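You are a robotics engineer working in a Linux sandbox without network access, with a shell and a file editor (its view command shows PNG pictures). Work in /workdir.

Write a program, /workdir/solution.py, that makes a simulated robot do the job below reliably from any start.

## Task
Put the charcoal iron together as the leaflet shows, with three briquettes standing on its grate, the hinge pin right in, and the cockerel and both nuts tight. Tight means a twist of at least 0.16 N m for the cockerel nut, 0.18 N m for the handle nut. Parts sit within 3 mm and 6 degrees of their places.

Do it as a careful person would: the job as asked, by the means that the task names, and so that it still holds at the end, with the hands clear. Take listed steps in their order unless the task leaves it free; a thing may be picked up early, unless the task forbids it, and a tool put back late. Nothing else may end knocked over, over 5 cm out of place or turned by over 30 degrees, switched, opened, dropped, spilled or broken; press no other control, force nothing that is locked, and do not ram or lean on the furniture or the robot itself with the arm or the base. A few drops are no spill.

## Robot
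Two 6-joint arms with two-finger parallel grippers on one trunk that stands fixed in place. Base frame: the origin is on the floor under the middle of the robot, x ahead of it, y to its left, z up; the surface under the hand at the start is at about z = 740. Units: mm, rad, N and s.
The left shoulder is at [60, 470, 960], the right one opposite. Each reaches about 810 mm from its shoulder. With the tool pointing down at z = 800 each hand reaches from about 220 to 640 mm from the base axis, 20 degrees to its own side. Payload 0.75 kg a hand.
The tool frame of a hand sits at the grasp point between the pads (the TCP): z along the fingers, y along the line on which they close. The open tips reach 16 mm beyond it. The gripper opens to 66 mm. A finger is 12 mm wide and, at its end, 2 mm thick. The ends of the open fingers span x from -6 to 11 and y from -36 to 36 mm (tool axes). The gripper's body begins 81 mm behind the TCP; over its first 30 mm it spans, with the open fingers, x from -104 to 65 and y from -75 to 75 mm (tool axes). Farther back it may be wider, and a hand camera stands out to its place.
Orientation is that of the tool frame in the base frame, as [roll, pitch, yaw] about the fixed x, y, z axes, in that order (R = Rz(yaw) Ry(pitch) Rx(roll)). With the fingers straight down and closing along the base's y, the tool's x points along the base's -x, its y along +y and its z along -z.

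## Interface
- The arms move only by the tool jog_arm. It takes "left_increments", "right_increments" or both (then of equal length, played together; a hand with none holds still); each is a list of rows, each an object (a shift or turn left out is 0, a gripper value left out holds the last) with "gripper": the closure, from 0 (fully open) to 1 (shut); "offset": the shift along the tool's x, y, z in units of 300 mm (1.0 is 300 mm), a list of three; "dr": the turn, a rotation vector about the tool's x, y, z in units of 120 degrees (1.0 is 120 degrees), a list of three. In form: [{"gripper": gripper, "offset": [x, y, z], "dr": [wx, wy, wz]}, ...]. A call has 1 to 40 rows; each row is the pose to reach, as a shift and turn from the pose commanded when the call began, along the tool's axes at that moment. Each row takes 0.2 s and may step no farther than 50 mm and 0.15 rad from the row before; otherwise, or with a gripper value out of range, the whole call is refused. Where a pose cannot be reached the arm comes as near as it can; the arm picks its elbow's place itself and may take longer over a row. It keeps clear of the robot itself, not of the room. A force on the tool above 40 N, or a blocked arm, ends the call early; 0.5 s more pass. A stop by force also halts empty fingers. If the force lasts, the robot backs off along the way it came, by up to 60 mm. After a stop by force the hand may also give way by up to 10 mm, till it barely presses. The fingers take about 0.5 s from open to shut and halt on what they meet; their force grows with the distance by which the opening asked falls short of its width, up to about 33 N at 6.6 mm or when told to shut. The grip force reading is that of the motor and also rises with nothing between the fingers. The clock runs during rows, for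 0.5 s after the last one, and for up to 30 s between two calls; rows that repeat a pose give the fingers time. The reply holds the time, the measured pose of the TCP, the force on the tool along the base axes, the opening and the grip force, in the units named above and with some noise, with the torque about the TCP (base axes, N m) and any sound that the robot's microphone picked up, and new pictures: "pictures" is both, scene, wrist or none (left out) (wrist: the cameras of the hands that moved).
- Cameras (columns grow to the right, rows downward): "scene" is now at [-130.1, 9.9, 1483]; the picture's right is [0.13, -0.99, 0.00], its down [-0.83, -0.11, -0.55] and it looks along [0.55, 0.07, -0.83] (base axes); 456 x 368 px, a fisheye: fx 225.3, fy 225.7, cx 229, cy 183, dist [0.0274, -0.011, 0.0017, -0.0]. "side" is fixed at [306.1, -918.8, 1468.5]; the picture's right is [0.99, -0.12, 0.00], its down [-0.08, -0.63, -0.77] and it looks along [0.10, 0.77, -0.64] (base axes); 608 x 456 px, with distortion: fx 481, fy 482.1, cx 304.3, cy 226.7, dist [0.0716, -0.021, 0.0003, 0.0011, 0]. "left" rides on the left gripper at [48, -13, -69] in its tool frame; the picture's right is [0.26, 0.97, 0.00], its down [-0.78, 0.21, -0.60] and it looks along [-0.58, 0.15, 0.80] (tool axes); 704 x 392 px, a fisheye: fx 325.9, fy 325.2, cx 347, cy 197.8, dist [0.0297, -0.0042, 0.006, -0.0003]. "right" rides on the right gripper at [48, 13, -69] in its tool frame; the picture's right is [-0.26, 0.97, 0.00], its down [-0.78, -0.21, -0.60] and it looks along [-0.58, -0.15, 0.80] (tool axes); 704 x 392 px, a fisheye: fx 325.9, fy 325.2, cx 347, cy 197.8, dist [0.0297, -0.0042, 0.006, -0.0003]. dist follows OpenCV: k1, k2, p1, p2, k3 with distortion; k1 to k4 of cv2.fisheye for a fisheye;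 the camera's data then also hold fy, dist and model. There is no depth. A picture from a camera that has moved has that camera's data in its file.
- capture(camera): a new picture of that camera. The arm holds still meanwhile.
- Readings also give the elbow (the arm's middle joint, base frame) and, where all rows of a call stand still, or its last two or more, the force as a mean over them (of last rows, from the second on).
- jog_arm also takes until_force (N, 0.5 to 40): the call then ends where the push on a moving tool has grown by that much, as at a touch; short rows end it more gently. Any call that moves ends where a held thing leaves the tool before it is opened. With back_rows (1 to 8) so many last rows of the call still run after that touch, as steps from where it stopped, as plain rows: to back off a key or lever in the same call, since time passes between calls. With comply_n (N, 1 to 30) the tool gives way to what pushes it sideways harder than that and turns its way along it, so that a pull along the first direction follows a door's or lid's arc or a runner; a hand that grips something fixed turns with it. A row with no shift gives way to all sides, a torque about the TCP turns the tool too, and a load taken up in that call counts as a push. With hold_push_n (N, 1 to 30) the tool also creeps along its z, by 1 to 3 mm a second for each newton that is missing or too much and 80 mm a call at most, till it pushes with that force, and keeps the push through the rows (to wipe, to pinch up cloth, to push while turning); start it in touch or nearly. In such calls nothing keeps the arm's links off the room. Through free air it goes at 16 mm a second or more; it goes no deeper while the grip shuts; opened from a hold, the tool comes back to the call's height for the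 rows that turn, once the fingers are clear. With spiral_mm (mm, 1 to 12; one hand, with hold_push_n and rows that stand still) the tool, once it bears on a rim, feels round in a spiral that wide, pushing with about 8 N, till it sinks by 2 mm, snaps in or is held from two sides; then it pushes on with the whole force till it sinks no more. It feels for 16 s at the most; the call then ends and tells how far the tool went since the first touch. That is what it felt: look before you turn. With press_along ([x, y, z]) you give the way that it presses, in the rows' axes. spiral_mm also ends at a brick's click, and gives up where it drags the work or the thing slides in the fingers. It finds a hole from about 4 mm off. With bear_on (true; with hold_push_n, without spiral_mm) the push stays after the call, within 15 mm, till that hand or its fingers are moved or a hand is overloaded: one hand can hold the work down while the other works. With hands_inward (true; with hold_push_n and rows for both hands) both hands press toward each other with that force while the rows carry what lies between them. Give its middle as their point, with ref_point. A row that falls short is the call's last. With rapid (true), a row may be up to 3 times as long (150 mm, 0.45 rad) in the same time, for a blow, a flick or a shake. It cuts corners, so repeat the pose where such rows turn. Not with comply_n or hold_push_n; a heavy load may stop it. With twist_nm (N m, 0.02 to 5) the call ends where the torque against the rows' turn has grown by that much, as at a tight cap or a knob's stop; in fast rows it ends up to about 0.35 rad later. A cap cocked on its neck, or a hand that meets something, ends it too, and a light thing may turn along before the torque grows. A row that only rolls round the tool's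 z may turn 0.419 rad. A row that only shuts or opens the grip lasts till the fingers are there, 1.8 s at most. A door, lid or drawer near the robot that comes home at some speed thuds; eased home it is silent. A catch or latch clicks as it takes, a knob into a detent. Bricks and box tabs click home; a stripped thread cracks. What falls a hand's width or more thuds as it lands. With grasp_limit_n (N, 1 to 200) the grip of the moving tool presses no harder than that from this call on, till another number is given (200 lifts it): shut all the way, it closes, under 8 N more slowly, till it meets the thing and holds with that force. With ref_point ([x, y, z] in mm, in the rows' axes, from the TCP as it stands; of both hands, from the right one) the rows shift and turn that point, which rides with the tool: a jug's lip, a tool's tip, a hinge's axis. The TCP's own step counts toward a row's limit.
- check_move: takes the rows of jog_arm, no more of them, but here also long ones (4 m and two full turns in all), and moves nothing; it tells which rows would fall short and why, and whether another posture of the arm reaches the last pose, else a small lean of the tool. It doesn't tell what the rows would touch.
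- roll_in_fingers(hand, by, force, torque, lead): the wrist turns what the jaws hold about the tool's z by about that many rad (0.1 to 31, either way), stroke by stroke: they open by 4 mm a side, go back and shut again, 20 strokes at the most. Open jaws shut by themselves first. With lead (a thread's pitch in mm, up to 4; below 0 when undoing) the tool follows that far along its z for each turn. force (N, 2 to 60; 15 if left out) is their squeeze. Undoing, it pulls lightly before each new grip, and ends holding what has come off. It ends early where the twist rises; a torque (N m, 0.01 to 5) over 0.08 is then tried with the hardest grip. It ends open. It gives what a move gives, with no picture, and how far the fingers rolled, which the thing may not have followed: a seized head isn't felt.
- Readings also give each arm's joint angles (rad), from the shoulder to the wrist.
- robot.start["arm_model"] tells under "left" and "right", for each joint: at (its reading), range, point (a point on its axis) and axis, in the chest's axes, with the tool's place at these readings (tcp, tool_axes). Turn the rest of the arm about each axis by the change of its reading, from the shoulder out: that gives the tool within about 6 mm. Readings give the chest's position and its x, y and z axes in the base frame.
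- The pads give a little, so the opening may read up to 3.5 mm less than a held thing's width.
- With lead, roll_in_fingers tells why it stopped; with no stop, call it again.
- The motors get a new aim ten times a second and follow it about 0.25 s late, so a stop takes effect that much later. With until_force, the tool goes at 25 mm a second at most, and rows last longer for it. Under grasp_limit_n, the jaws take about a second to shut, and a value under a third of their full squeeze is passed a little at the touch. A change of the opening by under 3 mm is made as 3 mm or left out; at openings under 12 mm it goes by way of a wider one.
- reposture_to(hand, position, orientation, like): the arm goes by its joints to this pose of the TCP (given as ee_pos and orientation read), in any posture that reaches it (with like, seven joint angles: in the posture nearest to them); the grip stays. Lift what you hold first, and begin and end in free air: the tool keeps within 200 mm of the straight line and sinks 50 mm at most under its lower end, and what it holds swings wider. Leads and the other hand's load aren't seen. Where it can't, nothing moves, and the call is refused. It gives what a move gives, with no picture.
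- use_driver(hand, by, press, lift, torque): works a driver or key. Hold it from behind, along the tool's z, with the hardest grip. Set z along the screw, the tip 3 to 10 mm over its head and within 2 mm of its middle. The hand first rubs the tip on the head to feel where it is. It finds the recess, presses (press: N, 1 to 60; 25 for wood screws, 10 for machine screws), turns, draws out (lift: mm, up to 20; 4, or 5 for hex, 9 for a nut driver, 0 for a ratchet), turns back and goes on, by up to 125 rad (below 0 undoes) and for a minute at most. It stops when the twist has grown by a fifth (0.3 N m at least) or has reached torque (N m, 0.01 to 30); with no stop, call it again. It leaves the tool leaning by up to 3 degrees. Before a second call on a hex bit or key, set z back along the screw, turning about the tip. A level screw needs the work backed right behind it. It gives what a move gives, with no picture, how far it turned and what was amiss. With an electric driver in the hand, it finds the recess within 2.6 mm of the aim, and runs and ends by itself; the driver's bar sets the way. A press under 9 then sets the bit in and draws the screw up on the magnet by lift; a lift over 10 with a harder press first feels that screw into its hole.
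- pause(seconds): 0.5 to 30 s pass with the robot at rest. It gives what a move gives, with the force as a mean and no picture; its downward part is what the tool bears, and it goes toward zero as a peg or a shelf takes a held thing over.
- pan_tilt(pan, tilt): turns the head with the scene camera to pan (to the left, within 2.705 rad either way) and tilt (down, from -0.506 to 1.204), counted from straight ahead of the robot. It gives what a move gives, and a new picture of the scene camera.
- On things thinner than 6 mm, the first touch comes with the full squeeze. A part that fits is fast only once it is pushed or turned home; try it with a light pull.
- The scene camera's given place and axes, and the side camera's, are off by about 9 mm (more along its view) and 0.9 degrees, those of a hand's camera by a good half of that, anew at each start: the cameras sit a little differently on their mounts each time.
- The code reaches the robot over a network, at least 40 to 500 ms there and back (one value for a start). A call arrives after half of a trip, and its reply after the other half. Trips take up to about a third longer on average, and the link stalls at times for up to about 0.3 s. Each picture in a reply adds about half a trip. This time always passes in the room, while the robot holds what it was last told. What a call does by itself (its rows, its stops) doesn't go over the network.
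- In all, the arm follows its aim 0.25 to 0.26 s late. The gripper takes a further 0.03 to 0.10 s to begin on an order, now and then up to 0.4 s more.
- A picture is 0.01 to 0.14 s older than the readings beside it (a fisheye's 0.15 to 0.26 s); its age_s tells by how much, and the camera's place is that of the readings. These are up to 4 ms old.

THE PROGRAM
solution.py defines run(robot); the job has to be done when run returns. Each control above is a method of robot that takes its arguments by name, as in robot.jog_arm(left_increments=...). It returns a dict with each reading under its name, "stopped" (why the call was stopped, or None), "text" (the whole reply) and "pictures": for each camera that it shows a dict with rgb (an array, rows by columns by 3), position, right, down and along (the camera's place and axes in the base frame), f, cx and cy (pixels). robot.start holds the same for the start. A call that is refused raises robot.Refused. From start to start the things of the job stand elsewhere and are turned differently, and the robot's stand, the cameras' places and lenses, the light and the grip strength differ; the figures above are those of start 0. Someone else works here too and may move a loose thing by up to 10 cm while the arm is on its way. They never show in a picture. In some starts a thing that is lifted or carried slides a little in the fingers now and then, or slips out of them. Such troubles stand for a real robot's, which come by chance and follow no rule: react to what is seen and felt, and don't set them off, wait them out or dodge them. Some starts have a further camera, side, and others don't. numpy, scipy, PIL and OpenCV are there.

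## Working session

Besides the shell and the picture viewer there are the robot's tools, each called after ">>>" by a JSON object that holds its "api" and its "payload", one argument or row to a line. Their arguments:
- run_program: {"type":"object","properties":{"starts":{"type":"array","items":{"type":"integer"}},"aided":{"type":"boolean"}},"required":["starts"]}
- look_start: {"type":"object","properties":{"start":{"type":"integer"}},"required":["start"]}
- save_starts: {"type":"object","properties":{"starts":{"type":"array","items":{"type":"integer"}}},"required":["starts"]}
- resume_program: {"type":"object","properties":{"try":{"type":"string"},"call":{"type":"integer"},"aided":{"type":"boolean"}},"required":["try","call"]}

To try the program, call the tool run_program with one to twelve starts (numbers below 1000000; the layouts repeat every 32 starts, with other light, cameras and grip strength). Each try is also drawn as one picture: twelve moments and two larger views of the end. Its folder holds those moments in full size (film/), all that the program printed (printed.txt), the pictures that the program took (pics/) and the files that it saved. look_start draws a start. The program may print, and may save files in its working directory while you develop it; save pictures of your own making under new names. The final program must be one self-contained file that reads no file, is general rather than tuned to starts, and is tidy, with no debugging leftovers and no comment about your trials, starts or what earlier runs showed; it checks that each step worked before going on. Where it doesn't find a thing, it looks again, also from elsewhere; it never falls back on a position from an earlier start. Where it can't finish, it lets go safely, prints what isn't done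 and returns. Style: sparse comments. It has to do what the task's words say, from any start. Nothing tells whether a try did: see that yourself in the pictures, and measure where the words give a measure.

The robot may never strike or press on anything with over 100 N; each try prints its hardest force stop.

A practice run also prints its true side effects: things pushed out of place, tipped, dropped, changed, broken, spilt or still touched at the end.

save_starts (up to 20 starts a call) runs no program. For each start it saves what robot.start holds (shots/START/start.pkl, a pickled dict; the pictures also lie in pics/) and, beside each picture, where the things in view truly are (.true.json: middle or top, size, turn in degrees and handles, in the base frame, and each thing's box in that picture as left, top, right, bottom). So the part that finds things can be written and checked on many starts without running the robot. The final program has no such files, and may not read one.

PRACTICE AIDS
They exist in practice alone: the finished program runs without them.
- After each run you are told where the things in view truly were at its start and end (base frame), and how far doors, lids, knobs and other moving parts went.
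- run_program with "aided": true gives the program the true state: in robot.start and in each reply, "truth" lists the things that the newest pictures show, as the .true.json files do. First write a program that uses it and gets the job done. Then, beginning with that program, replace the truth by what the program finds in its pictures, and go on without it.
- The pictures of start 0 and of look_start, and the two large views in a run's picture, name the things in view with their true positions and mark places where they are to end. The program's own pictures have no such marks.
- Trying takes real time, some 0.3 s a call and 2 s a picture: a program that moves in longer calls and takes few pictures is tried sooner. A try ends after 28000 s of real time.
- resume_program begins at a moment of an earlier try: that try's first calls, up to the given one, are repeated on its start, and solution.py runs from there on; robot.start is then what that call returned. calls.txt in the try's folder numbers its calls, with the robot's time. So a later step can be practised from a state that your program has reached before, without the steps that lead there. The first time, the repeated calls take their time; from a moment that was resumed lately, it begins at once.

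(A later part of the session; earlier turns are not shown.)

```bash
cd /workdir && cat src/f_world.py src/g_kinds.py
```

```text
# What is known of the things on the table

CELL = 3.0
GRID = np.stack(np.meshgrid(np.arange(201, 840, CELL), np.arange(-780, 780, CELL), TABLE), -1)[:, :, 0]


def cell_of(P):
    return (P[..., :2] - GRID[0, 0, :2]) / CELL


class Kind:
    """A sort of part: how it looks, how it can lie, which turns leave it the same, and how it can be held."""

    def __init__(self, name, shape, tone, rests, count=1, same=(), grips=(), squeeze=200):
        self.name, self.shape, self.tone, self.count, self.squeeze = name, shape, tone, count, squeeze
        self.middle = frame(shape.centre)
        self.same = np.array([self.middle @ S @ inv(self.middle) for S in same] or [np.eye(4)])
        self.grips = [g for group in grips for g in group]
        self.rests = []
        coloured = shape.edges[shape.tone == tone, :2].reshape(-1, 3)
        for R, period in rests:
            T = frame(R=R[:3, :3]) @ frame(-(coloured.min(0) + coloured.max(0)) / 2)
            self.rests.append((shift(z=R[2, 3] - carry(T, shape.corners)[:, 2].min()) @ T, period))


class Thing:
    """A part at a pose in the frame of its parent, which is an arm, another thing or, as None, the robot."""

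    def __init__(self, kind, local, slot):
        self.kind, self.shape, self.local, self.slot = kind, kind.shape, local, slot
        self.parent, self.misses, self.failures = None, 0, Counter()

    @property
    def pose(self):
        return self.local if self.parent is None else self.parent.pose @ self.local

    @property
    def centre(self):
        return carry(self.pose, self.shape.centre)

    def doubt(self, mm, degrees):
        """A covariance in the thing's frame, given about its centre in the robot's axes or, if held, about the pads."""
        A = adjoint(inv(self.local) @ PAD if isinstance(self.parent, Arm) else inv(self.pose) @ frame(self.centre))
        return A @ spread(mm, degrees) @ A.T


class World:
    def __init__(self, robot):
        self.arms = Arm(robot, "left", 0), Arm(robot, "right", 12)
        self.things, self.tints = [], {}
        self.inland = np.full(GRID.shape[:2], 255, np.uint8)
        self.bounds = np.array([(0, -570, TABLE + 150), (690, 570, 2000)])
        self.P = np.zeros((24 + 6 * 24,) * 2)
        for arm in self.arms:
            self.P[arm.slot, arm.slot] = np.diag((np.array([1, 1, 1, 3, 3, 3]) * DEG) ** 2)
            self.P[arm.mount_slot, arm.mount_slot] = spread((3, 3, 5.5), 0.3)

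    def all(self, kind):
        return [t for t in self.things if t.kind is kind]

    def add(self, kind, pose, mm, degrees):
        taken = {t.slot.start for t in self.things}
        first = next(i for i in range(24, len(self.P), 6) if i not in taken)
        thing = Thing(kind, pose, slice(first, first + 6))
        self.things.append(thing)
        self.put(thing, None, pose, mm, degrees)
        return thing

    def put(self, thing, parent, local, mm, degrees):
        thing.parent, thing.local = parent, local
        self.P[thing.slot] = self.P[:, thing.slot] = 0
        self.loosen(thing, mm, degrees)

    def loosen(self, thing, mm, degrees):
        self.P[thing.slot, thing.slot] += thing.doubt(mm, degrees)

    def hand_over(self, thing, parent):
        """Ties a thing to another parent where it is."""
        J, local = self.jacobian(thing), thing.pose
        if parent is not None:
            local = inv(parent.pose) @ local
            J = J - adjoint(inv(local)) @ self.jacobian(parent)
        A = np.eye(len(self.P))
        A[thing.slot] = J
        self.P = A @ self.P @ A.T
        thing.parent, thing.local = parent, local

    def jacobian(self, item, read=None):
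        J = np.zeros((6, len(self.P)))
        if isinstance(item, Arm):
            J[:, item.slot] = item.jacobian((item.read if read is None else read) + item.offsets)
        elif item is not None:
            J = adjoint(inv(item.local)) @ self.jacobian(item.parent)
            J[:, item.slot] += np.eye(6)
        return J

    def correct(self, J, error, noise):
        gain = np.linalg.solve(J @ self.P @ J.T + noise, J @ self.P).T
        x = gain @ error
        self.P = self.P - gain @ (J @ self.P)
        self.P = (self.P + self.P.T) / 2
        for arm in self.arms:
            arm.offsets, arm.mount = arm.offsets + x[arm.slot], arm.mount @ twist(x[arm.mount_slot])
        for thing in self.things:
            thing.local = thing.local @ twist(x[thing.slot])

    def remember(self):
        return self.P.copy(), [(a, a.offsets, a.mount) for a in self.arms], [(t, t.local) for t in self.things]

    def restore(self, memory):
        self.P, self.things = memory[0].copy(), [t for t, _ in memory[2]]
        for arm, offsets, mount in memory[1]:
            arm.offsets, arm.mount = offsets, mount
        for thing, local in memory[2]:
            thing.local = local

    # Seeing

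    def camera(self, view):
        return forward(view.arm.side, view.read + view.arm.offsets) @ view.arm.mount

    def open_view(self, arm):
        """Prepares the newest picture of a hand, in which its own fingers tell where the camera sits."""
        view = View(arm.reply["pictures"][arm.name], self.tints.get(arm.name))
        self.tints[arm.name] = view.tint
        view.arm, view.read, view.seen = arm, arm.read, {}
        view.fingers = finger_shape(round(max(arm.gap, 0), 1))
        if arm.held is None and arm.gap > 60:
            J = np.zeros((6, len(self.P)))
            J[:, arm.mount_slot] = -adjoint(arm.mount)
            fit = view.seek(view.fingers, inv(arm.mount), J @ self.P @ J.T + spread(0.3, 0.05), pitch=8)
            if fit.score > 0.4 and fit.doubt < 25:
                self.correct(J, fit.error, fit.noise + spread(0.2, 0.3))
        view.whole = copy.copy(view)
        view.free = view.free * ~view.covered([(view.fingers, inv(arm.mount))], 0.9)
        return view

    def match(self, view, thing, mm=0.8, degrees=0.8, use=True):
        """Fits a thing in a picture, and learns from the fit if it is a good one."""
        back = inv(self.camera(view))
        T = back @ thing.pose
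        others = [(t.shape, back @ t.pose) for t in self.things if t is not thing]
        others = [(s, U) for s, U in others if overlap(s, U, thing.shape, T)]
        lens = view
        if thing.parent is view.arm:
            lens, others = view.whole, others + [(view.fingers, inv(view.arm.mount))]
        J = adjoint(inv(view.arm.mount)) @ self.jacobian(view.arm, view.read)
        J[:, view.arm.mount_slot] += np.eye(6)
        J = self.jacobian(thing) - adjoint(inv(T)) @ J
        S = J @ self.P @ J.T
        fit = lens.seek(thing.shape, T, S + thing.doubt(mm, degrees), others)
        loose = np.sqrt(np.trace(S[:3, :3])) > 12
        fit.good = fit.score > 0.33 + 0.1 * loose and fit.share > 0.15 + 0.3 * loose and fit.count > 25 and fit.doubt < 20
        if fit.good and use:
            noise = fit.noise + thing.doubt(0.15 + 0.0005 * norm(T[:3, 3]), 0.1 + 6 / thing.shape.radius)
            if fit.error @ np.linalg.solve(S + noise, fit.error) > 25:
                self.loosen(thing, 2 * mm, 2 * degrees)
            self.correct(J, fit.error, noise)
            view.seen[thing] = fit
        return fit

    def ground(self, kind, xy):
        """The height of what a thing at xy lies on, and whether it surely lies flat there."""
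        for board in self.all(BOARD) if kind.shape.radius < 80 else ():
            beyond = (abs(carry(inv(board.pose), np.r_[xy, TABLE])[:2]) - [80, 125]).max()
            if beyond < kind.shape.radius:
                return TABLE + 8 * (beyond < 0), False
        return TABLE, kind not in (PIN, SHIELD, COCKEREL)

    def mask_known(self, views):
        for view in views:
            back = inv(self.camera(view))
            known = [(t.shape, back @ t.pose) for t in self.things if t.kind is not BOARD]
            view.unexplained = view.free * ~view.covered(known + [(PLATFORM, back)], 3)

    def plan_of(self, views, tone, height):
        """A map of the table: how well the pictures agree on a colour that no known thing explains."""
        like, weight = np.zeros(GRID.shape[:2]), np.full(GRID.shape[:2], 0.02)
        for view in views:
            Q = carry(inv(self.camera(view)), GRID + height * Z)
            uv = view.project(Q)
            w = view.shows(uv) * pick(view.unexplained, uv) * (300 / norm(Q, axis=2)) ** 3
            like += w * pick(view.like[tone], uv)
            weight += w
        return np.uint8(255 * like / weight)

    def map_room(self, views):
        """Finds the table's top and the leaflet that stands on it."""
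        self.mask_known(views)
        bare = self.plan_of(views, BARE, 0)
        _, labels, sizes, _ = cv2.connectedComponentsWithStats(cv2.erode(np.uint8(bare > 170), np.ones((5, 5))))
        labels = np.isin(labels, 1 + np.flatnonzero(sizes[1:, 4] > 0.2 * sizes[1:, 4].max()))
        corners = cv2.boxPoints(cv2.minAreaRect(np.argwhere(labels)[:, ::-1].copy()))
        top = cv2.fillConvexPoly(np.zeros_like(bare), np.int32(corners.round()), 1)
        self.inland = np.uint8(np.minimum(CELL * cv2.distanceTransform(np.pad(top, 1), cv2.DIST_L2, 3), 255))[1:-1, 1:-1]
        sides = GRID[top > 0][:, 1]
        self.bounds = np.array([(0, sides.min() - 25, TABLE), (900, sides.max() + 25, 2000)])
        paper = self.plan_of(views, STEEL, 2)
        x, y, yaw = mesh(np.arange(500, 820, 5), np.arange(-350, 351, 10), np.arange(-40, 41, 2))
        feet = shift(x, y, TABLE) @ turn(Z, yaw)
        along = np.outer(np.linspace(-195, 195, 14), Y)
        ends = np.outer([-222, 222] * 2, Y) + np.outer([10, 10, 25, 25], X)
        front, behind, beside = (pick(paper, cell_of(carry(feet, P))).mean(1) for P in (along - 6 * X, along + 6 * X, ends))
        score = behind - front - 0.2 * beside
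        if score.max() > 0.25:
            self.add(LEAFLET, feet[score.argmax()], 0, 0)

    def clues(self, views, tone, size):
        """Places on the table, likeliest first, where something of this colour is not yet accounted for."""
        height = 25 if tone == IRON else 13
        like = np.float32(self.plan_of(views, tone, height)) / 255
        like = np.where(self.inland > 2 * CELL, like, cv2.blur(like * (self.inland > 2 * CELL), (5, 5)))
        like = cv2.GaussianBlur(like, (0, 0), size / 4 / CELL) - cv2.GaussianBlur(like, (0, 0), size / CELL)
        if tone == STEEL:
            like += np.max([self.plan_of(views, BORE, z + board) for z in (SHORT, LONG) for board in (0, 8)], 0) / 255 \
                * (self.inland > 0)
        peaks = np.argwhere((like >= cv2.dilate(like, np.ones((int(size / CELL) | 1,) * 2))) & (like > 0.12))
        return [GRID[i] + height * Z for i in sorted(map(tuple, peaks), key=lambda i: -like[i])]

    def guesses(self, kinds, point, views):
        """Poses of these kinds near a point that suit the picture with the best look at it, best first."""
        def clearness(view):
            Q = carry(inv(self.camera(view)), point + np.c_[circle(0.7 * size, 12), np.zeros(12)])
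            return view.shows(view.project(Q)).mean() ** 2 / norm(Q[0]) ** 2

        size = max(kind.shape.radius for kind in kinds)
        found = []
        for view in sorted(views, key=clearness, reverse=True)[:2]:
            camera = self.camera(view)
            back = inv(camera)
            unsure = np.sqrt(np.trace(self.P[view.arm.slot, view.arm.slot]))
            for kind in kinds:
                radius = kind.shape.radius
                reach = view.f[0] * ((0.5 * radius + 6) / norm(point - camera[:3, 3]) + min(unsure, 0.06))
                best = []
                for rest, period in kind.rests:
                    for yaw in np.arange(0, period, 10 if radius > 50 else 15):
                        T = shift(*point[:2], self.ground(kind, point[:2])[0]) @ turn(Z, yaw) @ rest
                        best += [(*hit, T) for hit in view.scan(kind.shape, back @ T, reach, keep=1)]
                for score, U, T in sorted(best, key=lambda b: -b[0])[:3]:
                    centre = carry(T, kind.shape.centre)
                    ray = camera[:3, :3] @ carry(U, kind.shape.centre)
                    moved = camera[:3, 3] + ray * (centre[2] - camera[2, 3]) / ray[2] - centre
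                    found.append((score, kind, frame(moved) @ T, view))
        return sorted([f for f in found if f[0] > 0.3], key=lambda f: -f[0])

    def try_guess(self, kind, pose, first, views):
        """Adds a thing on trial and rates how well all the pictures bear it out."""
        flat = self.ground(kind, carry(pose, kind.shape.centre)[:2])[1]
        thing = self.add(kind, pose, (1, 1, 0.3 if flat else 3), (0.2, 0.2, 7) if flat else (4, 4, 8))
        camera = self.jacobian(first.arm, first.read)
        self.loosen(thing, (4 + np.sqrt(np.trace((camera @ self.P @ camera.T)[:3, :3]))) * np.array([1, 1, 0]), 0)
        fits = [self.match(first, thing)]
        thing.rating = 0.0
        if fits[0].good:
            rest = sorted(views, key=lambda v: (v.arm is not first.arm, norm(self.camera(v)[:3, 3] - thing.centre)))
            fits += [self.match(v, thing) for v in rest if v is not first]
            weights = np.array([f.count * f.share for f in fits])
            thing.rating = weights @ [f.score for f in fits] / (weights.sum() + 0.35 * kind.shape.radius)
        return thing

    def discover(self, kinds, views, patience=1):
        """Looks in the pictures for those of these kinds that are still missing."""
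        def missing():
            return [kind for kind in kinds if len(self.all(kind)) < kind.count]

        def taken(point):
            return any(t.shape.depth(carry(inv(t.pose), [point - 12 * Z]))[0] < 6 for t in self.things if t.kind.tone == tone)

        if not missing():
            return
        self.mask_known(views)
        tone, size = kinds[0].tone, min(np.ptp(kind.shape.corners, axis=0)[:2].min() for kind in missing())
        likely = []
        for point in self.clues(views, tone, size)[:patience * (4 + 3 * len(kinds))]:
            if not missing() or taken(point):
                continue
            before, trials = self.remember(), []
            for _, kind, pose, view in self.guesses(missing(), point, views)[:6]:
                trials.append((self.try_guess(kind, pose, view, views).rating, kind, pose, view, point))
                self.restore(before)
            best = max(trials, key=lambda trial: trial[0], default=[0])
            if DEBUG and trials: print('   ', point, best[1].name, round(best[0], 2))
            if best[0] > 0.6:
                self.try_guess(*best[1:4], views)
            elif best[0] > 0.42:
                likely.append(best)
        for _, kind, pose, view, point in sorted(likely, key=lambda trial: -trial[0]):
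            before = self.remember()
            if kind in missing() and not taken(point) and self.try_guess(kind, pose, view, views).rating < 0.4:
                self.restore(before)


def overlap(a, A, b, B):
    """Whether shape a at A can hide some of shape b at B from the origin."""
    p, q = carry(A, a.centre), carry(B, b.centre)
    wide = np.arcsin(min(a.radius / norm(p), 1)) + np.arcsin(min(b.radius / norm(q), 1))
    return norm(p) - a.radius < norm(q) + b.radius and (angle(p, q) * DEG < wide or norm(p) < a.radius)


# How the parts lie and how they are held

def pinch(point, width, pitches, depths=(10,), across=0, final=None, flips=(0, 180), axial=False, cost=0.0):
    """Grips that close along a part's y axis, turned by across, and are pitched about that line.

    The point lies so deep in the fingers, whose tips are at 16. Only the pitches in final suit the assembly.
    """
    return [SimpleNamespace(
        T=frame(point) @ turn(Z, across) @ turn(Y, pitch) @ DOWN @ turn(Z, flip) @ shift(0 if axial else -3.4, 0, -depth),
        width=width, opening=min(round(width) + 10, OPEN), final=final is None or pitch in final,
        cost=cost + 0.15 * (depth - depths[0]))
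        for pitch in pitches for flip in flips for depth in depths]


def spins(step, over=False):
    return [turn(X, flip) @ turn(Z, yaw) for flip in (0, 180)[:1 + over] for yaw in range(0, 360, step)]


def wall_grips():
    leans = range(-45, 46, 15)
    grips = [pinch((WALL / 2, 0, RIM - 9), WALL, leans, (7,), 90)]
    for s in BOTH:
        grips.append(pinch((-12, s * 38, 87), 7.5, leans, (7,), cost=0.2))
        for x in (31.5, 73.5, 115.5, 149):
            slope = heading(np.array([2, half_width(x + 1) - half_width(x - 1)]))
            grips.append(pinch((x, s * (half_width(x) - WALL / 2), RIM - 9), WALL, leans, (7,), s * slope))
    return grips


def sleeve_kind(name, length):
    return Kind(name, sleeve_shape(length), STEEL, [(UPRIGHT, 1), (turn(X, 90), 180)], 2, spins(15, True),
                [pinch((0, 0, length - 9), 16.2, (0, 15, 30, 45), final=(0, 15)),
                 pinch((0, 0, length - 9), 16.2, (45, 60, 90), (13,), final=())])


UPRIGHT = np.eye(4)
LEANS = (0, -15, 15, -30, 30, -42, 42)
BODY = Kind("body", body_shape(), IRON, [(UPRIGHT, 360)], grips=wall_grips())
COVER = Kind("lid", lid_shape(), IRON, [(UPRIGHT, 360)], grips=[
    pinch((x, 0, 11), 15.4, [pitch], flips=[flip], cost=(x - 74) / 20)
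    for x, pitch, flip in ((74, -4, 180), (82, -8, 180), (82, 12, 0), (90, 8, 0))])
GRATE = Kind("grate", grate_shape(), IRON, [(UPRIGHT, 360)], grips=[
    pinch((77.5, 0, 46), 51.9, LEANS, (6,), 90), pinch((101.7, 0, 46), 25.2, LEANS, (6,), final=(), cost=1.5)])
BRIQUETTE = Kind("briquette", briquette_shape(), IRON, [(UPRIGHT, 60), (turn(X, 90), 180)], 3, spins(60, True), [
    pinch((0, 0, 36), 32.9, (0, 15, 30, 45), (8,)), pinch((0, 0, 30), 38, (45, 90), (7,), 90, final=(), cost=1)], 15)
SHUTTER = Kind("shutter", shutter_shape(), BRASS, [(UPRIGHT, 360)], grips=[
    pinch((40, 0, 8.7), 17.6, (25, 35, 45), (12.8,)), pinch((40, 0, 8.7), 17.6, (0, -20, -40), (12.8,), final=()),
    pinch((23, 0, 1.3), 41.6, (0,), (15.2,), final=(), cost=2)])
PIN = Kind("hinge pin", pin_shape(), BRASS, [(turn(Y, 90), 360)], 1, spins(15), [
    pinch((0, 0, 7.5), 16, (90, 105, 120), (10.5, 12), flips=(180,)),
    pinch((0, 0, 7.5), 16, (60, 90, 120), (10.5, 12), final=())])
COCKEREL = Kind("cockerel", cockerel_shape(), BRASS, [(UPRIGHT, 360), (turn(X, 100), 360), (turn(X, -100), 360)], grips=[
    pinch((0, 0, 33), 7, (0,), axial=True), pinch((0, 0, 30), 7, (-25, 25), final=()),
    pinch((0, 0, 33), 32, (-130, -100, -75, -60, -52, 52, 60, 75, 100, 130), (12, 14), 90, final=())])
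SHORT_SLEEVE, LONG_SLEEVE = sleeve_kind("short sleeve", SHORT), sleeve_kind("long sleeve", LONG)
SHIELD = Kind("shield", shield_shape(), BRASS, [(shift(z=18), 180), (UPRIGHT, 180)], 1, spins(180, True), [
    pinch((0, 0, 1), 54, (0, 15, 30, 42), (11, 15.3), final=(0, 15, 30))])
HANDLE = Kind("handle", handle_shape(), RED, [(UPRIGHT, 180)], 1, spins(180, True), [
    pinch((0, 0, 11.5), 23.2, (0, 15, 30, 42), (8, 10), final=(0, 15, 30))])
NUT = Kind("nut", nut_shape(), BRASS, [(UPRIGHT, 1)], 2, spins(15), [
    pinch((0, 0, 10), 25.4, (0,), (8.5,), flips=(0,), axial=True), pinch((0, 0, 10), 25.4, (15, 30, 42), final=())])
BOARD = Kind("board", board_shape(), WOOD, [(UPRIGHT, 360)])
STAND = Kind("stand", stand_shape(), WOOD, [(UPRIGHT, 180)])
LEAFLET = Kind("leaflet", leaflet_shape(), BARE, [])
FAMILIES = [[BODY, COVER, GRATE], [BOARD], [SHIELD], [BRIQUETTE], [HANDLE], [PIN, COCKEREL, SHUTTER, NUT],
            [SHORT_SLEEVE, LONG_SLEEVE]]
FIXED = (BOARD, STAND, LEAFLET)
DEBUG = False


def stage(kind, seat, entry, way_out=Z, drop=0.0):
    """A step of the leaflet: the part's seat in the iron's frame, how far out it begins to mate, where it is let go."""
    way = frame(np.outer(np.linspace(drop, entry + 25, int(entry / 20) + 3), way_out))
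    return SimpleNamespace(kind=kind, seat=seat, entry=entry, way_out=way_out, way=way, drop=drop)


def on_studs(kind, height, xs=STUDS, drop=0.0):
    return [stage(kind, shift(x, 0, RIM + height), STUD_TOP - height, drop=drop) for x in xs]


STAGES = [stage(SHUTTER, shift(-0.4, 0, 16.5) @ turn(Y, -90), 30),
          stage(GRATE, shift(5.3, 0, SOLE), RIM - SOLE),
          *(stage(BRIQUETTE, shift(x, 0, SOLE + 9.5), RIM - SOLE - 9.5) for x in (131.7, 82.8, 34)),
          stage(COVER, shift(z=RIM), 17),
          stage(PIN, shift(HINGE_X, -LUG - 16, HINGE_Z) @ turn(X, -90), 88, -Y),
          stage(COCKEREL, shift(FRONT_STUD, 0, RIM + LID), FRONT_TOP - RIM - LID),
          *on_studs(SHORT_SLEEVE, LID, drop=6), *on_studs(SHIELD, LID + SHORT, [np.mean(STUDS)], 10),
          *on_studs(LONG_SLEEVE, LID + SHORT + 2), *on_studs(HANDLE, LID + SHORT + 2 + LONG, [np.mean(STUDS)]),
          *on_studs(NUT, LID + SHORT + 2 + LONG + 23)]
```

```bash
cd /workdir && cat src/h_shop.py src/i_plan.py
```

```text
# Moving the hands among the things, and looking at them

def separation(a, A, pitch, b, B):
    """The gap between shape a at each of the poses A and shape b at B."""
    T = inv(B) @ A
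    gap = b.distance(carry(T, a.centre[None])) - a.radius
    near = gap < 25
    if near.any():
        gap[near] = np.minimum(b.distance(carry(T[near], a.skin(pitch))), a.distance(carry(inv(T[near]), b.corners)))
    return gap


class Shop(World):
    def __init__(self, robot):
        super().__init__(robot)
        self.parked, self.last_view, self.lost = set(), None, []

    def gaps(self, arm, tools, opening, load=None, skip=()):
        """The room that a hand and its load have at each pose, by obstacle; None is the table and the walls."""
        parts = [(finger_shape(round(opening)), tools, 5, 0), (palm_shape(arm.side), tools, 14, 3)]
        if load:
            parts.append((load.shape, tools @ load.local, 7, 0))
        obstacles = {t: (t.shape, t.pose) for t in self.things if t is not load and t not in skip}
        obstacles[PLATFORM] = PLATFORM, np.eye(4)
        gaps = {key: np.min([separation(a, A, pitch, *obstacle) - margin for a, A, pitch, margin in parts], 0)
                for key, obstacle in obstacles.items()}
        corners = np.concatenate([carry(A, a.corners) for a, A, *_ in parts], 1)
        gaps[None] = np.minimum(corners - self.bounds[0], self.bounds[1] - corners).min((1, 2))
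        return gaps

    def room(self, arm, tools, opening, load=None, skip=()):
        return np.min(list(self.gaps(arm, tools, opening, load, skip).values()), 0)

    def route(self, arm, end, opening):
        """The joints at the corners of a free way up, across and down."""
        def room(a, b):
            return self.room(arm, forward(arm.side, arm.between(a, b, 30)), opening, arm.held).min()

        start = arm.goal
        ends = forward(arm.side, [start, end])
        first, last = np.minimum([room(start, start), room(end, end)], 4) - 1
        best = -12, None
        for turning_point in (None, arm.solve(self.park_pose(arm))[0]):
            for level in (0, 820, 860, 900, 950, 1000, 1060):
                raised = arm.solve(shift(z=np.maximum(level - ends[:, 2, 3], 0)) @ ends)[0]
                a, b = (np.clip(q, LOW + arm.offsets, HIGH + arm.offsets) if abs(q - p).max() < 1.5 else p
                        for q, p in zip(raised, (start, end)))
                across = [a, b] if turning_point is None else [a, turning_point, b]
                spare = min(room(start, a) - first, room(b, end) - last, *(room(*leg) - 15 for leg in zip(across, across[1:])))
                best = max(best, (spare, [start, *across, end]), key=lambda option: option[0])
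                if spare >= 0:
                    return best[1]
            if best[0] > -5:
                break
        if best[1] is None:
            raise Trouble("no free way for the hand")
        return best[1]

    def go(self, arm, T, opening=None, **options):
        if not arm.in_step:
            arm.regain_step()
        arm.trim = np.zeros(6)
        corners = self.route(arm, arm.solve(T)[0], arm.gap if arm.held else max(arm.opening, opening or 0))
        legs = [arm.between(a, b, 32 if arm.held else 44) for a, b in zip(corners, corners[1:])]
        arm.follow(np.concatenate(legs), opening, **options)
        self.require_free(arm)

    def require_free(self, arm):
        if arm.halted:
            raise Trouble(f"the {arm.name} arm was halted: {arm.reply['stopped'] or 'out of reach'}")

    def park_pose(self, arm):
        return shift(270, -430 * arm.side, 1070) @ DOWN

    def park(self, arm):
        if arm not in self.parked:
            self.go(arm, self.park_pose(arm))
            self.parked.add(arm)

    def travel(self, arm, T, opening=None):
        """Takes a hand to a pose for a look, with the other one out of the way."""
        self.park(self.arms[arm.side < 0])
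        self.parked.discard(arm)
        self.go(arm, T, opening, rest=3, pictures="wrist")

    def snap(self, arm):
        if arm.name not in arm.reply["pictures"]:
            arm.play([arm.goal], rest=2, pictures="wrist")
        moved = abs(arm.read - arm.read_at_picture).sum()
        self.P[arm.slot, arm.slot] += np.eye(6) * (0.08 * DEG) ** 2 * (moved + 0.03)
        self.last_view = self.open_view(arm)
        arm.read_at_picture, arm.reply = arm.read, dict(arm.reply, pictures={})
        return self.last_view

    def look(self, arm, *wanted):
        """Updates all that shows in a new picture, and tells whether the wanted things are seen in it."""
        view = self.snap(arm)
        eye = self.camera(view)[:3, 3]
        for thing in sorted(self.things, key=lambda t: norm(t.centre - eye) / t.shape.radius):
            if thing.kind is not LEAFLET and thing not in wanted and thing is not arm.held:
                fit = self.match(view, thing)
                plain = fit.share > 0.7 and fit.count > 70 and thing.parent is None
                thing.misses = 0 if fit.good else thing.misses + plain
        seen = [self.spot(view, thing) for thing in wanted if thing is not arm.held]
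        if arm.held:
            seen.append(self.spot(view, arm.held) or arm.held not in wanted)
        for thing in [t for t in self.things if t.misses > 1 and t.kind not in FIXED]:
            self.lose(thing)
        TRACE(self, 'look', view, wanted, seen)
        return all(seen)

    def spot(self, view, thing):
        """Fits a thing that matters now, also if it has shifted somewhat."""
        if thing.parent is view.arm:
            slight, wide = ((0.3, 0.05, 0.3), (0.2, 0.8, 0.2)), ((4, 0.5, 4), (2, 12, 2))
        else:
            slight, wide = ((0.2, 0.2, 0.05), (0.05, 0.05, 0.2)), ((7, 7, 0.3), (0.3, 0.3, 10))
        self.loosen(thing, *slight)
        before = self.remember()
        near = self.match(view, thing)
        if near.good and near.score > 0.6 and near.doubt < 8:
            return True
        after = self.remember()
        self.restore(before)
        self.loosen(thing, *wide)
        far = self.match(view, thing)
        if far.good and far.score > max(0.42, near.good * near.score + 0.06):
            return True
        self.restore(after)
        return near.good and near.score > 0.38

    def lose(self, thing):
        TRACE(self, 'lost', thing)
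        if isinstance(thing.parent, Arm):
            thing.parent.held = None
        self.lost.append(thing.centre)
        self.things.remove(thing)

    def outlook(self, arm, point, distance, earlier):
        """A free tool pose from which the camera sees a point from above, unlike the earlier pictures."""
        yaw, lean, toward, farther = mesh(np.arange(-180, 180, 20), [10, 24, 38], np.arange(0, 360, 45), [1, 1.3, 1.7])
        R = attitude(yaw, lean, toward)
        camera = R @ arm.mount
        sight = camera[:, :3, :3] @ unit(np.array([0, -0.08, 1]))
        T = frame(point - (distance * farther)[:, None] * sight - camera[:, :3, 3], R[:, :3, :3])
        q, slack = arm.solve(T)
        cost = 4 * (1 + sight[:, 2]) + 1.5 * farther + 0.25 * norm(q - arm.joints, axis=1) + 0.01 / np.maximum(slack, 0.01)
        for view in earlier:
            cost += 0.6 * np.exp(-norm(q - view.read, axis=1) ** 2 / 0.5) * (view.arm is arm)
            cost += np.exp(-norm((T @ arm.mount - self.camera(view))[:, :3, 3], axis=1) / 60)
        order = [i for i in np.argsort(cost) if slack[i] > 0.1]
        for i in range(0, len(order), 40):
            batch = T[order[i:i + 40]]
            free = self.room(arm, batch, OPEN, arm.held) > 20
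            if free.any():
                return batch[free.argmax()]
        return None

    def glance(self, point, distance, views, arm=None):
        arm = arm or self.arms[int(point[1] < 0)]
        T = self.outlook(arm, np.r_[point[:2], TABLE], distance, views)
        if T is not None:
            self.travel(arm, T, None if arm.held else OPEN)
            views.append(self.snap(arm))

    def missing(self):
        return [kind for family in FAMILIES for kind in family if len(self.all(kind)) < kind.count]

    def survey(self, distance, aside=0):
        """Pictures of the whole table."""
        views = []
        for arm in self.arms:
            for x, y in ((340, 470), (600, 480), (620, 260), (360, 250), (340, 30), (540, -10), (470, 140)):
                self.glance(np.array([x + aside, -arm.side * (y + aside)]), distance, views, arm)
        return views

    def identify(self, views, patience=1):
        for family in FAMILIES:
            self.discover(family, views, patience)
        for shield in self.all(SHIELD):
            if shield.parent is None and shield.centre[2] > TABLE + 13 and not self.all(STAND):
                self.add(STAND, shift(*shield.centre[:2], TABLE) @ turn(Z, heading(shield.pose[:, 0])), (2, 2, 0.3), (0.2, 0.2, 2))
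        TRACE(self, 'identify', views)

    def first_survey(self):
        views = self.survey(340)
        for family in FAMILIES[:2]:
            self.discover(family, views)
        self.map_room(views)
        self.identify(views)
        self.identify(views, 2)
        if self.missing():
            self.identify(views + self.survey(250, 40), 2)

    def recover_lost(self):
        """Looks for the things that were not where they had been, first around there."""
        for point in self.lost:
            views = [self.last_view]
            for distance, dx, dy in ((280, 0, 0), (330, 0, 0), (250, 70, 70), (250, -70, -70), (250, 70, -70), (250, -70, 70)):
                if self.missing():
                    self.glance(point[:2] + [dx, dy], distance, views)
                    for thing in self.things:
                        if thing.kind is not LEAFLET:
                            self.match(views[-1], thing)
                    self.identify(views[-3:])
        self.lost = []

    def need(self, kind):
        """A loose thing of this kind."""
        for attempt in range(3):
            self.recover_lost()
            loose = [t for t in self.all(kind) if not isinstance(t.parent, Thing)]
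            if loose:
                return min(loose, key=lambda t: (t.parent is None, norm(t.centre - [350, 0, TABLE])))
            if attempt < 2:
                self.identify(self.survey(300 - 70 * attempt, 60 * attempt - 30), 3)
        raise Trouble(f"the {kind.name} was not found")


# Planning grips, and where the heavy body is dragged to

LIFTS = shift(z=np.array([0, 12, 30, 55]))
FIRST_LOOK = shift(z=40), shift(z=-65)
BENCH = np.arange(290, 460, 15), np.arange(-150, 151, 15), np.arange(-180, 180, 12)
UNCHECKED = 0.7
FOOTING, GYRATION = np.array([95.0, 0, 0]), 65.0


def effort(arm, tools, opening):
    """What tool poses cost by reach, lean and view, apart from the things around; infinite if impossible."""
    cost = np.full(tools.shape[:-2], np.inf)
    sane = (tools[..., 2, 2] < -0.3) & (abs(tools[..., 2, 1]) < 0.55)
    T = tools[sane]
    q, slack = arm.solve(T)
    w = opening / 2 + 2
    P = carry(T, [(-1.5, w, 16), (-1.5, -w, 16), (8.4, w, 16), (8.4, -w, 16), (67, 13 * arm.side, -57), (-109, 0, -89),
                  (-109, 0, -150), (-29, 78, -78), (-29, -78, -78), (29, 78, -78), (29, -78, -78)])
    clear = np.minimum(P[..., 2] - TABLE, np.maximum(P[..., 0] - 185, P[..., 2] - 835)).min(-1)
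    sight = T[:, 2, :3] @ [-0.45, 0, 0.89]
    cost[sane] = np.where((slack > 0.04) & (clear > 0.3), 0.1 / (abs(slack) + 0.05) + 2 * (1 + T[:, 2, 2])
                          + 0.7 * (1 + sight) + 0.03 * abs(q[:, 5]), np.inf)
    return cost


def cheapest_chain(cost, grip_cost, fee, ending):
    """The cheapest places and grips, in turn, from place 0 to an ending, with up to two stops."""
    after, options, plans = ending, [], []
    for _ in range(3):
        put = (cost + after[:, None]).argmin(0)
        onward = cost + grip_cost + cost[put, np.arange(len(put))] + after[put]
        options.insert(0, (onward.argmin(1), put))
        chain, place = [], 0
        for grips, places in options:
            chain += [(place, grips[place]), (places[grips[place]], grips[place])]
            place = chain[-1][0]
        plans.append((onward[0].min(), chain))
        after = fee + onward.min(1)
    return min(plans, key=lambda plan: plan[0])


def footprint(P):
    """Roughly the distance of points, in the iron's frame, from the body as seen from above."""
    return np.maximum(abs(P[..., 1]) - half_width(P[..., 0]), np.maximum(-22 - P[..., 0], P[..., 0] - 220))


@lru_cache(None)
def pulls(x, y):
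    """How the body slides, step by step, when it is pulled in various directions at a point."""
    arm = np.array([x, y, 0]) - FOOTING
    a = (heading(arm) + np.arange(-105, 106, 15)) * DEG
    v = np.c_[np.cos(a), np.sin(a), 0 * a]
    spin = np.cross(arm, v) / GYRATION ** 2
    step = twist(np.c_[v, spin] / norm(v + np.cross(spin, arm), axis=1)[:, None])
    step = np.linalg.matrix_power(step, 15)
    return frame(FOOTING) @ np.stack([np.linalg.matrix_power(step, n) for n in range(1, 17)], 1) @ frame(-FOOTING)


class Planner(Shop):
    def __init__(self, robot):
        super().__init__(robot)
        self.reserved = []

    def loose_things(self):
        return [t for t in self.things if t.parent is None and t.kind not in (*FIXED, BODY, SHIELD)]

    def spots(self, thing):
        """Free poses on the table where a thing could be set down, and what each costs."""
        free = np.uint8(self.inland > 6)
        for P in self.reserved + [carry(t.pose, t.shape.corners) for t in self.things if t is not thing]:
            cv2.fillConvexPoly(free, cv2.convexHull(np.int32(cell_of(P).round())), 0)
        space = np.uint8(np.minimum(CELL * cv2.distanceTransform(free, cv2.DIST_L2, 3), 255))
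        places = shift(*mesh(np.arange(280, 640, 30), np.arange(-540, 541, 30)), TABLE)
        places = places[pick(space, cell_of(places[:, :3, 3])) * 255 > 18]
        poses, fees = [], []
        for rank, (rest, period) in enumerate(r for r in thing.kind.rests if carry(r[0], thing.shape.corners)[:, 2].min() < 1):
            T = (places[:, None] @ turn(Z, np.arange(0, period, 30)) @ rest).reshape(-1, 4, 4)
            room = 255 * pick(space, cell_of(carry(T, thing.shape.skin(15)))).min(1)
            poses.append(T[room > 12])
            fees.append(1.5 + (rank > 0) + 8 / room[room > 12] + norm(carry(poses[-1], thing.shape.centre) - thing.centre, axis=1) / 500)
        return np.concatenate(poses), np.concatenate(fees)

    def hindrance(self, arm, thing, pose, grip, way, skip):
        """What the things around add to the cost of a grip at a pose, and the gaps to them."""
        tool = pose @ grip.T
        tools = way @ tool
        q, slack = arm.solve(tools)
        if slack.min() < 0.01 or abs(np.diff(q, axis=0)).max() > 1.5:
            return np.inf, {}
        if way is LIFTS:
            tools = np.concatenate([tools, [FIRST_LOOK[0] @ tool @ FIRST_LOOK[1]]])
        gaps = {key: gap.min() for key, gap in self.gaps(arm, tools, grip.opening, skip=[thing]).items()}
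        least = min(gap + 1.5 * (key is None or key in self.all(BOARD)) + 6 * (key is None) for key, gap in gaps.items() if key not in skip)
        return np.inf if least < 1.5 or gaps[None] < 0.2 else 2 * max(1 - least / 8, 0) ** 2 + 0.05 / (slack.min() + 0.05), gaps

    @lru_cache(None)
    def grips(self, kind, arm):
        """The grips in which the hand keeps off the part itself."""
        return [g for g in kind.grips if min(
            separation(shape, g.T[None], 4, kind.shape, np.eye(4))[0] - margin
            for shape, margin in ((finger_shape(g.opening), 0.2), (palm_shape(arm.side), 2))) > 0]

    def plan(self, thing, goal=None, way=None, skip=()):
        """The grips and puts that take a thing to its goal, or out of the way if there is none."""
        kind = thing.kind
        holds = [(arm, grip) for arm in self.arms for grip in self.grips(kind, arm)]
        grip_cost = [grip.cost + thing.failures[arm, id(grip)] for arm, grip in holds]
        if thing.parent:
            holds.append((thing.parent, SimpleNamespace(**{**vars(thing.grip), "T": inv(thing.local)})))
            grip_cost.append(0)
        for stops in (False, True)[goal is None:]:
            spots, fees = self.spots(thing) if stops else (np.zeros((0, 4, 4)), np.zeros(0))
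            poses = np.concatenate([[thing.pose, thing.pose if goal is None else goal], spots])[:, None] @ kind.same
            cost = np.stack([effort(arm, poses @ grip.T, grip.opening) for arm, grip in holds], -1)
            cost[1, :, [not grip.final for _, grip in holds]] = np.inf
            cost, checked = cost + UNCHECKED, {}
            if thing.parent:
                cost[0], cost[0, 0, -1], checked[0, 0, len(holds) - 1] = np.inf, 0, {}
            least, fee = cost.min(1), np.r_[np.inf, np.inf, fees]
            ending = fee + least.min(1) if goal is None else np.r_[np.inf, 0, fees + np.inf]
            for _ in range(500):
                total, chain = cheapest_chain(least, np.array(grip_cost), fee, ending)
                chain = [(place, cost[place, :, hold].argmin(), hold) for place, hold in chain]
                fresh = [link for link in chain if link not in checked]
                if total > (30 if stops else 6.5):
                    break
                if not fresh:
                    return [SimpleNamespace(arm=holds[h][0], grip=holds[h][1], same=kind.same[s], pose=poses[p, s],
                                            gaps=checked[p, s, h]) for p, s, h in chain]
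                p, s, h = fresh[0]
                extra, checked[p, s, h] = self.hindrance(holds[h][0], thing, poses[p, s], holds[h][1], way if p == 1 else LIFTS, skip)
                cost[p, s, h] += extra - UNCHECKED
                least[p, h] = cost[p, :, h].min()
        return None

    def bench_costs(self):
        """What the assembly would cost with the body at each pose of a grid."""
        x, y, yaw = mesh(*BENCH)
        poses = shift(x, y, TABLE) @ turn(Z, yaw) @ frame(-FOOTING)
        total = np.where(self.obstruction(poses)[0] > 12, 0, np.inf)
        for n, step in enumerate(STAGES):
            kind, live, costs = step.kind, np.isfinite(total), []
            built = [(BODY.shape, np.eye(4))] + [(s.kind.shape, s.seat) for s in STAGES[:n]]
            for arm in self.arms:
                grips = [g.T for g in self.grips(kind, arm) if g.final]
                holds = (step.seat @ kind.same[::1 + len(kind.same) // 20, None] @ grips).reshape(-1, 4, 4)
                holds = step.way[0] @ holds[holds[:, 2, 2] < (-0.9 if kind in (SHORT_SLEEVE, LONG_SLEEVE) else -0.3)]
                hand = finger_shape(kind.grips[0].opening), palm_shape(arm.side)
                holds = holds[np.min([separation(part, holds, 8, *other) for part in hand for other in built], 0) > 2]
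                holds = np.stack([holds, step.way[-1] @ inv(step.way[0]) @ holds])[:, ::1 + len(holds) // 14]
                far = np.mean([t.centre[1] * arm.side > 100 for t in self.all(kind)] or 0)
                costs.append(effort(arm, poses[live, None, None] @ holds, 30).max(1).min(1) + 2 * far)
            total[live] += np.min(costs, 0)
        total = np.minimum(total - total.min(), 25).reshape([len(r) for r in BENCH])
        return np.where(total < 25, uniform_filter(total, 3, mode=("nearest", "nearest", "wrap")), np.inf)

    def obstruction(self, poses):
        """For poses of the body: the room from the table's edge and what must stay, and the loose things too near."""
        loose, back = self.loose_things(), inv(poses)
        room = 255 * pick(self.inland, cell_of(carry(poses, np.c_[mirrored(STATIONS[::2], WIDTHS[::2]), np.zeros(8)]))).min(-1) + 12
        crowd = np.zeros(room.shape, int)
        for thing in self.things:
            if thing.kind is not BODY:
                P = carry(thing.pose, thing.shape.skin(14))
                P = P[P[:, 2] < TABLE + 110] * [1, 1, 0]
                near = norm((carry(poses, FOOTING) - thing.centre)[..., :2], axis=-1) < thing.shape.radius + 150
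                gap = np.full(room.shape, 99.0)
                gap[near] = footprint(carry(back[near], np.unique((P / 8).round(), axis=0) * 8)).min(-1)
                if thing in loose:
                    crowd |= (gap < 20) << loose.index(thing)
                else:
                    room = np.minimum(room, gap)
        return room, crowd

    def drags(self, pose, banned):
        """The single drags of the body from a pose, with their costs and the loose things in their way."""
        found, least = [], min(self.obstruction(pose[None])[0][0] - 1, 12)
        for arm in self.arms:
            best = {}
            for grip in self.grips(BODY, arm):
                if (arm, id(grip)) not in banned and np.isfinite(effort(arm, pose @ grip.T, grip.opening)):
                    best.setdefault(tuple(carry(grip.T, [3.4, 0, 7])[:2].round()), []).append(grip)
            for point, grips in best.items():
                paths = pose @ pulls(*point)
                tools = paths @ np.array([g.T for g in grips])[:, None, None]
                jumps = abs(np.diff(arm.solve(tools)[0], axis=2, prepend=arm.solve(tools[:, :, :1])[0])).max(-1) > 1
                cost = np.maximum.accumulate(np.where(jumps, np.inf, effort(arm, tools, 15)), 2)
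                room, crowd = self.obstruction(paths)
                crowd, which = np.bitwise_or.accumulate(crowd, 1), cost.argmin(0)
                cost = cost.min(0) + 1 + 0.03 * np.arange(16) + 0.6 * (abs(np.arange(15) - 7) > 6)[:, None]
                found += [SimpleNamespace(arm=arm, grip=grips[which[i, n]], path=paths[i, :n + 1], cost=cost[i, n], crowd=crowd[i, n])
                          for i, n in np.argwhere(np.isfinite(cost) & (np.minimum.accumulate(room, 1) > least))]
        return found

    def plan_drags(self, pose, bench, banned):
        """The drags, if any, that are worth their cost."""
        x, y, yaw = mesh(*BENCH)
        good = np.argsort(bench.ravel())[:400:2]

        def worth(poses):
            at = np.c_[carry(poses, FOOTING)[:, :2], heading(poses[..., 0])]
            cell = np.int32(((at - [r[0] for r in BENCH]) / [15, 15, 12]).round()) % [999, 999, 30]
            there = np.where((cell < bench.shape).all(1), bench[tuple(np.minimum(cell, np.array(bench.shape) - 1).T)], np.inf)
            way = np.hypot(at[:, :1] - x[good], at[:, 1:2] - y[good]) / 60 + abs(wrap(at[:, 2:] - yaw[good])) / 40
            return there, (bench.ravel()[good] + way).min(1)

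        beam = [(0.0, 0, [], pose)]
        best = worth(pose[None])[0][0], []
        for _ in range(4):
            reached = [(cost + d.cost + 1.5 * int(d.crowd & ~crowd).bit_count(), crowd | d.crowd, steps + [d], d.path[-1])
                       for cost, crowd, steps, start in beam if cost + 1.3 < best[0] for d in self.drags(start, banned)]
            if not reached:
                break
            costs, (there, hope) = np.array([r[0] for r in reached]), worth(np.array([r[3] for r in reached]))
            best = min(best, ((costs + there).min(), reached[(costs + there).argmin()][2]), key=lambda plan: plan[0])
            beam = []
            for i in np.argsort(costs + hope):
                if all(norm((reached[i][3] - other[3])[:2] @ [[0, 200], [0, 0], [0, 0], [1, 1]], axis=0).max() > 50 for other in beam):
                    beam.append(reached[i])
                if len(beam) == 6:
                    break
        if not np.isfinite(best[0]):
            raise Trouble("no way was found to bring the body within reach")
        return best[1]
```

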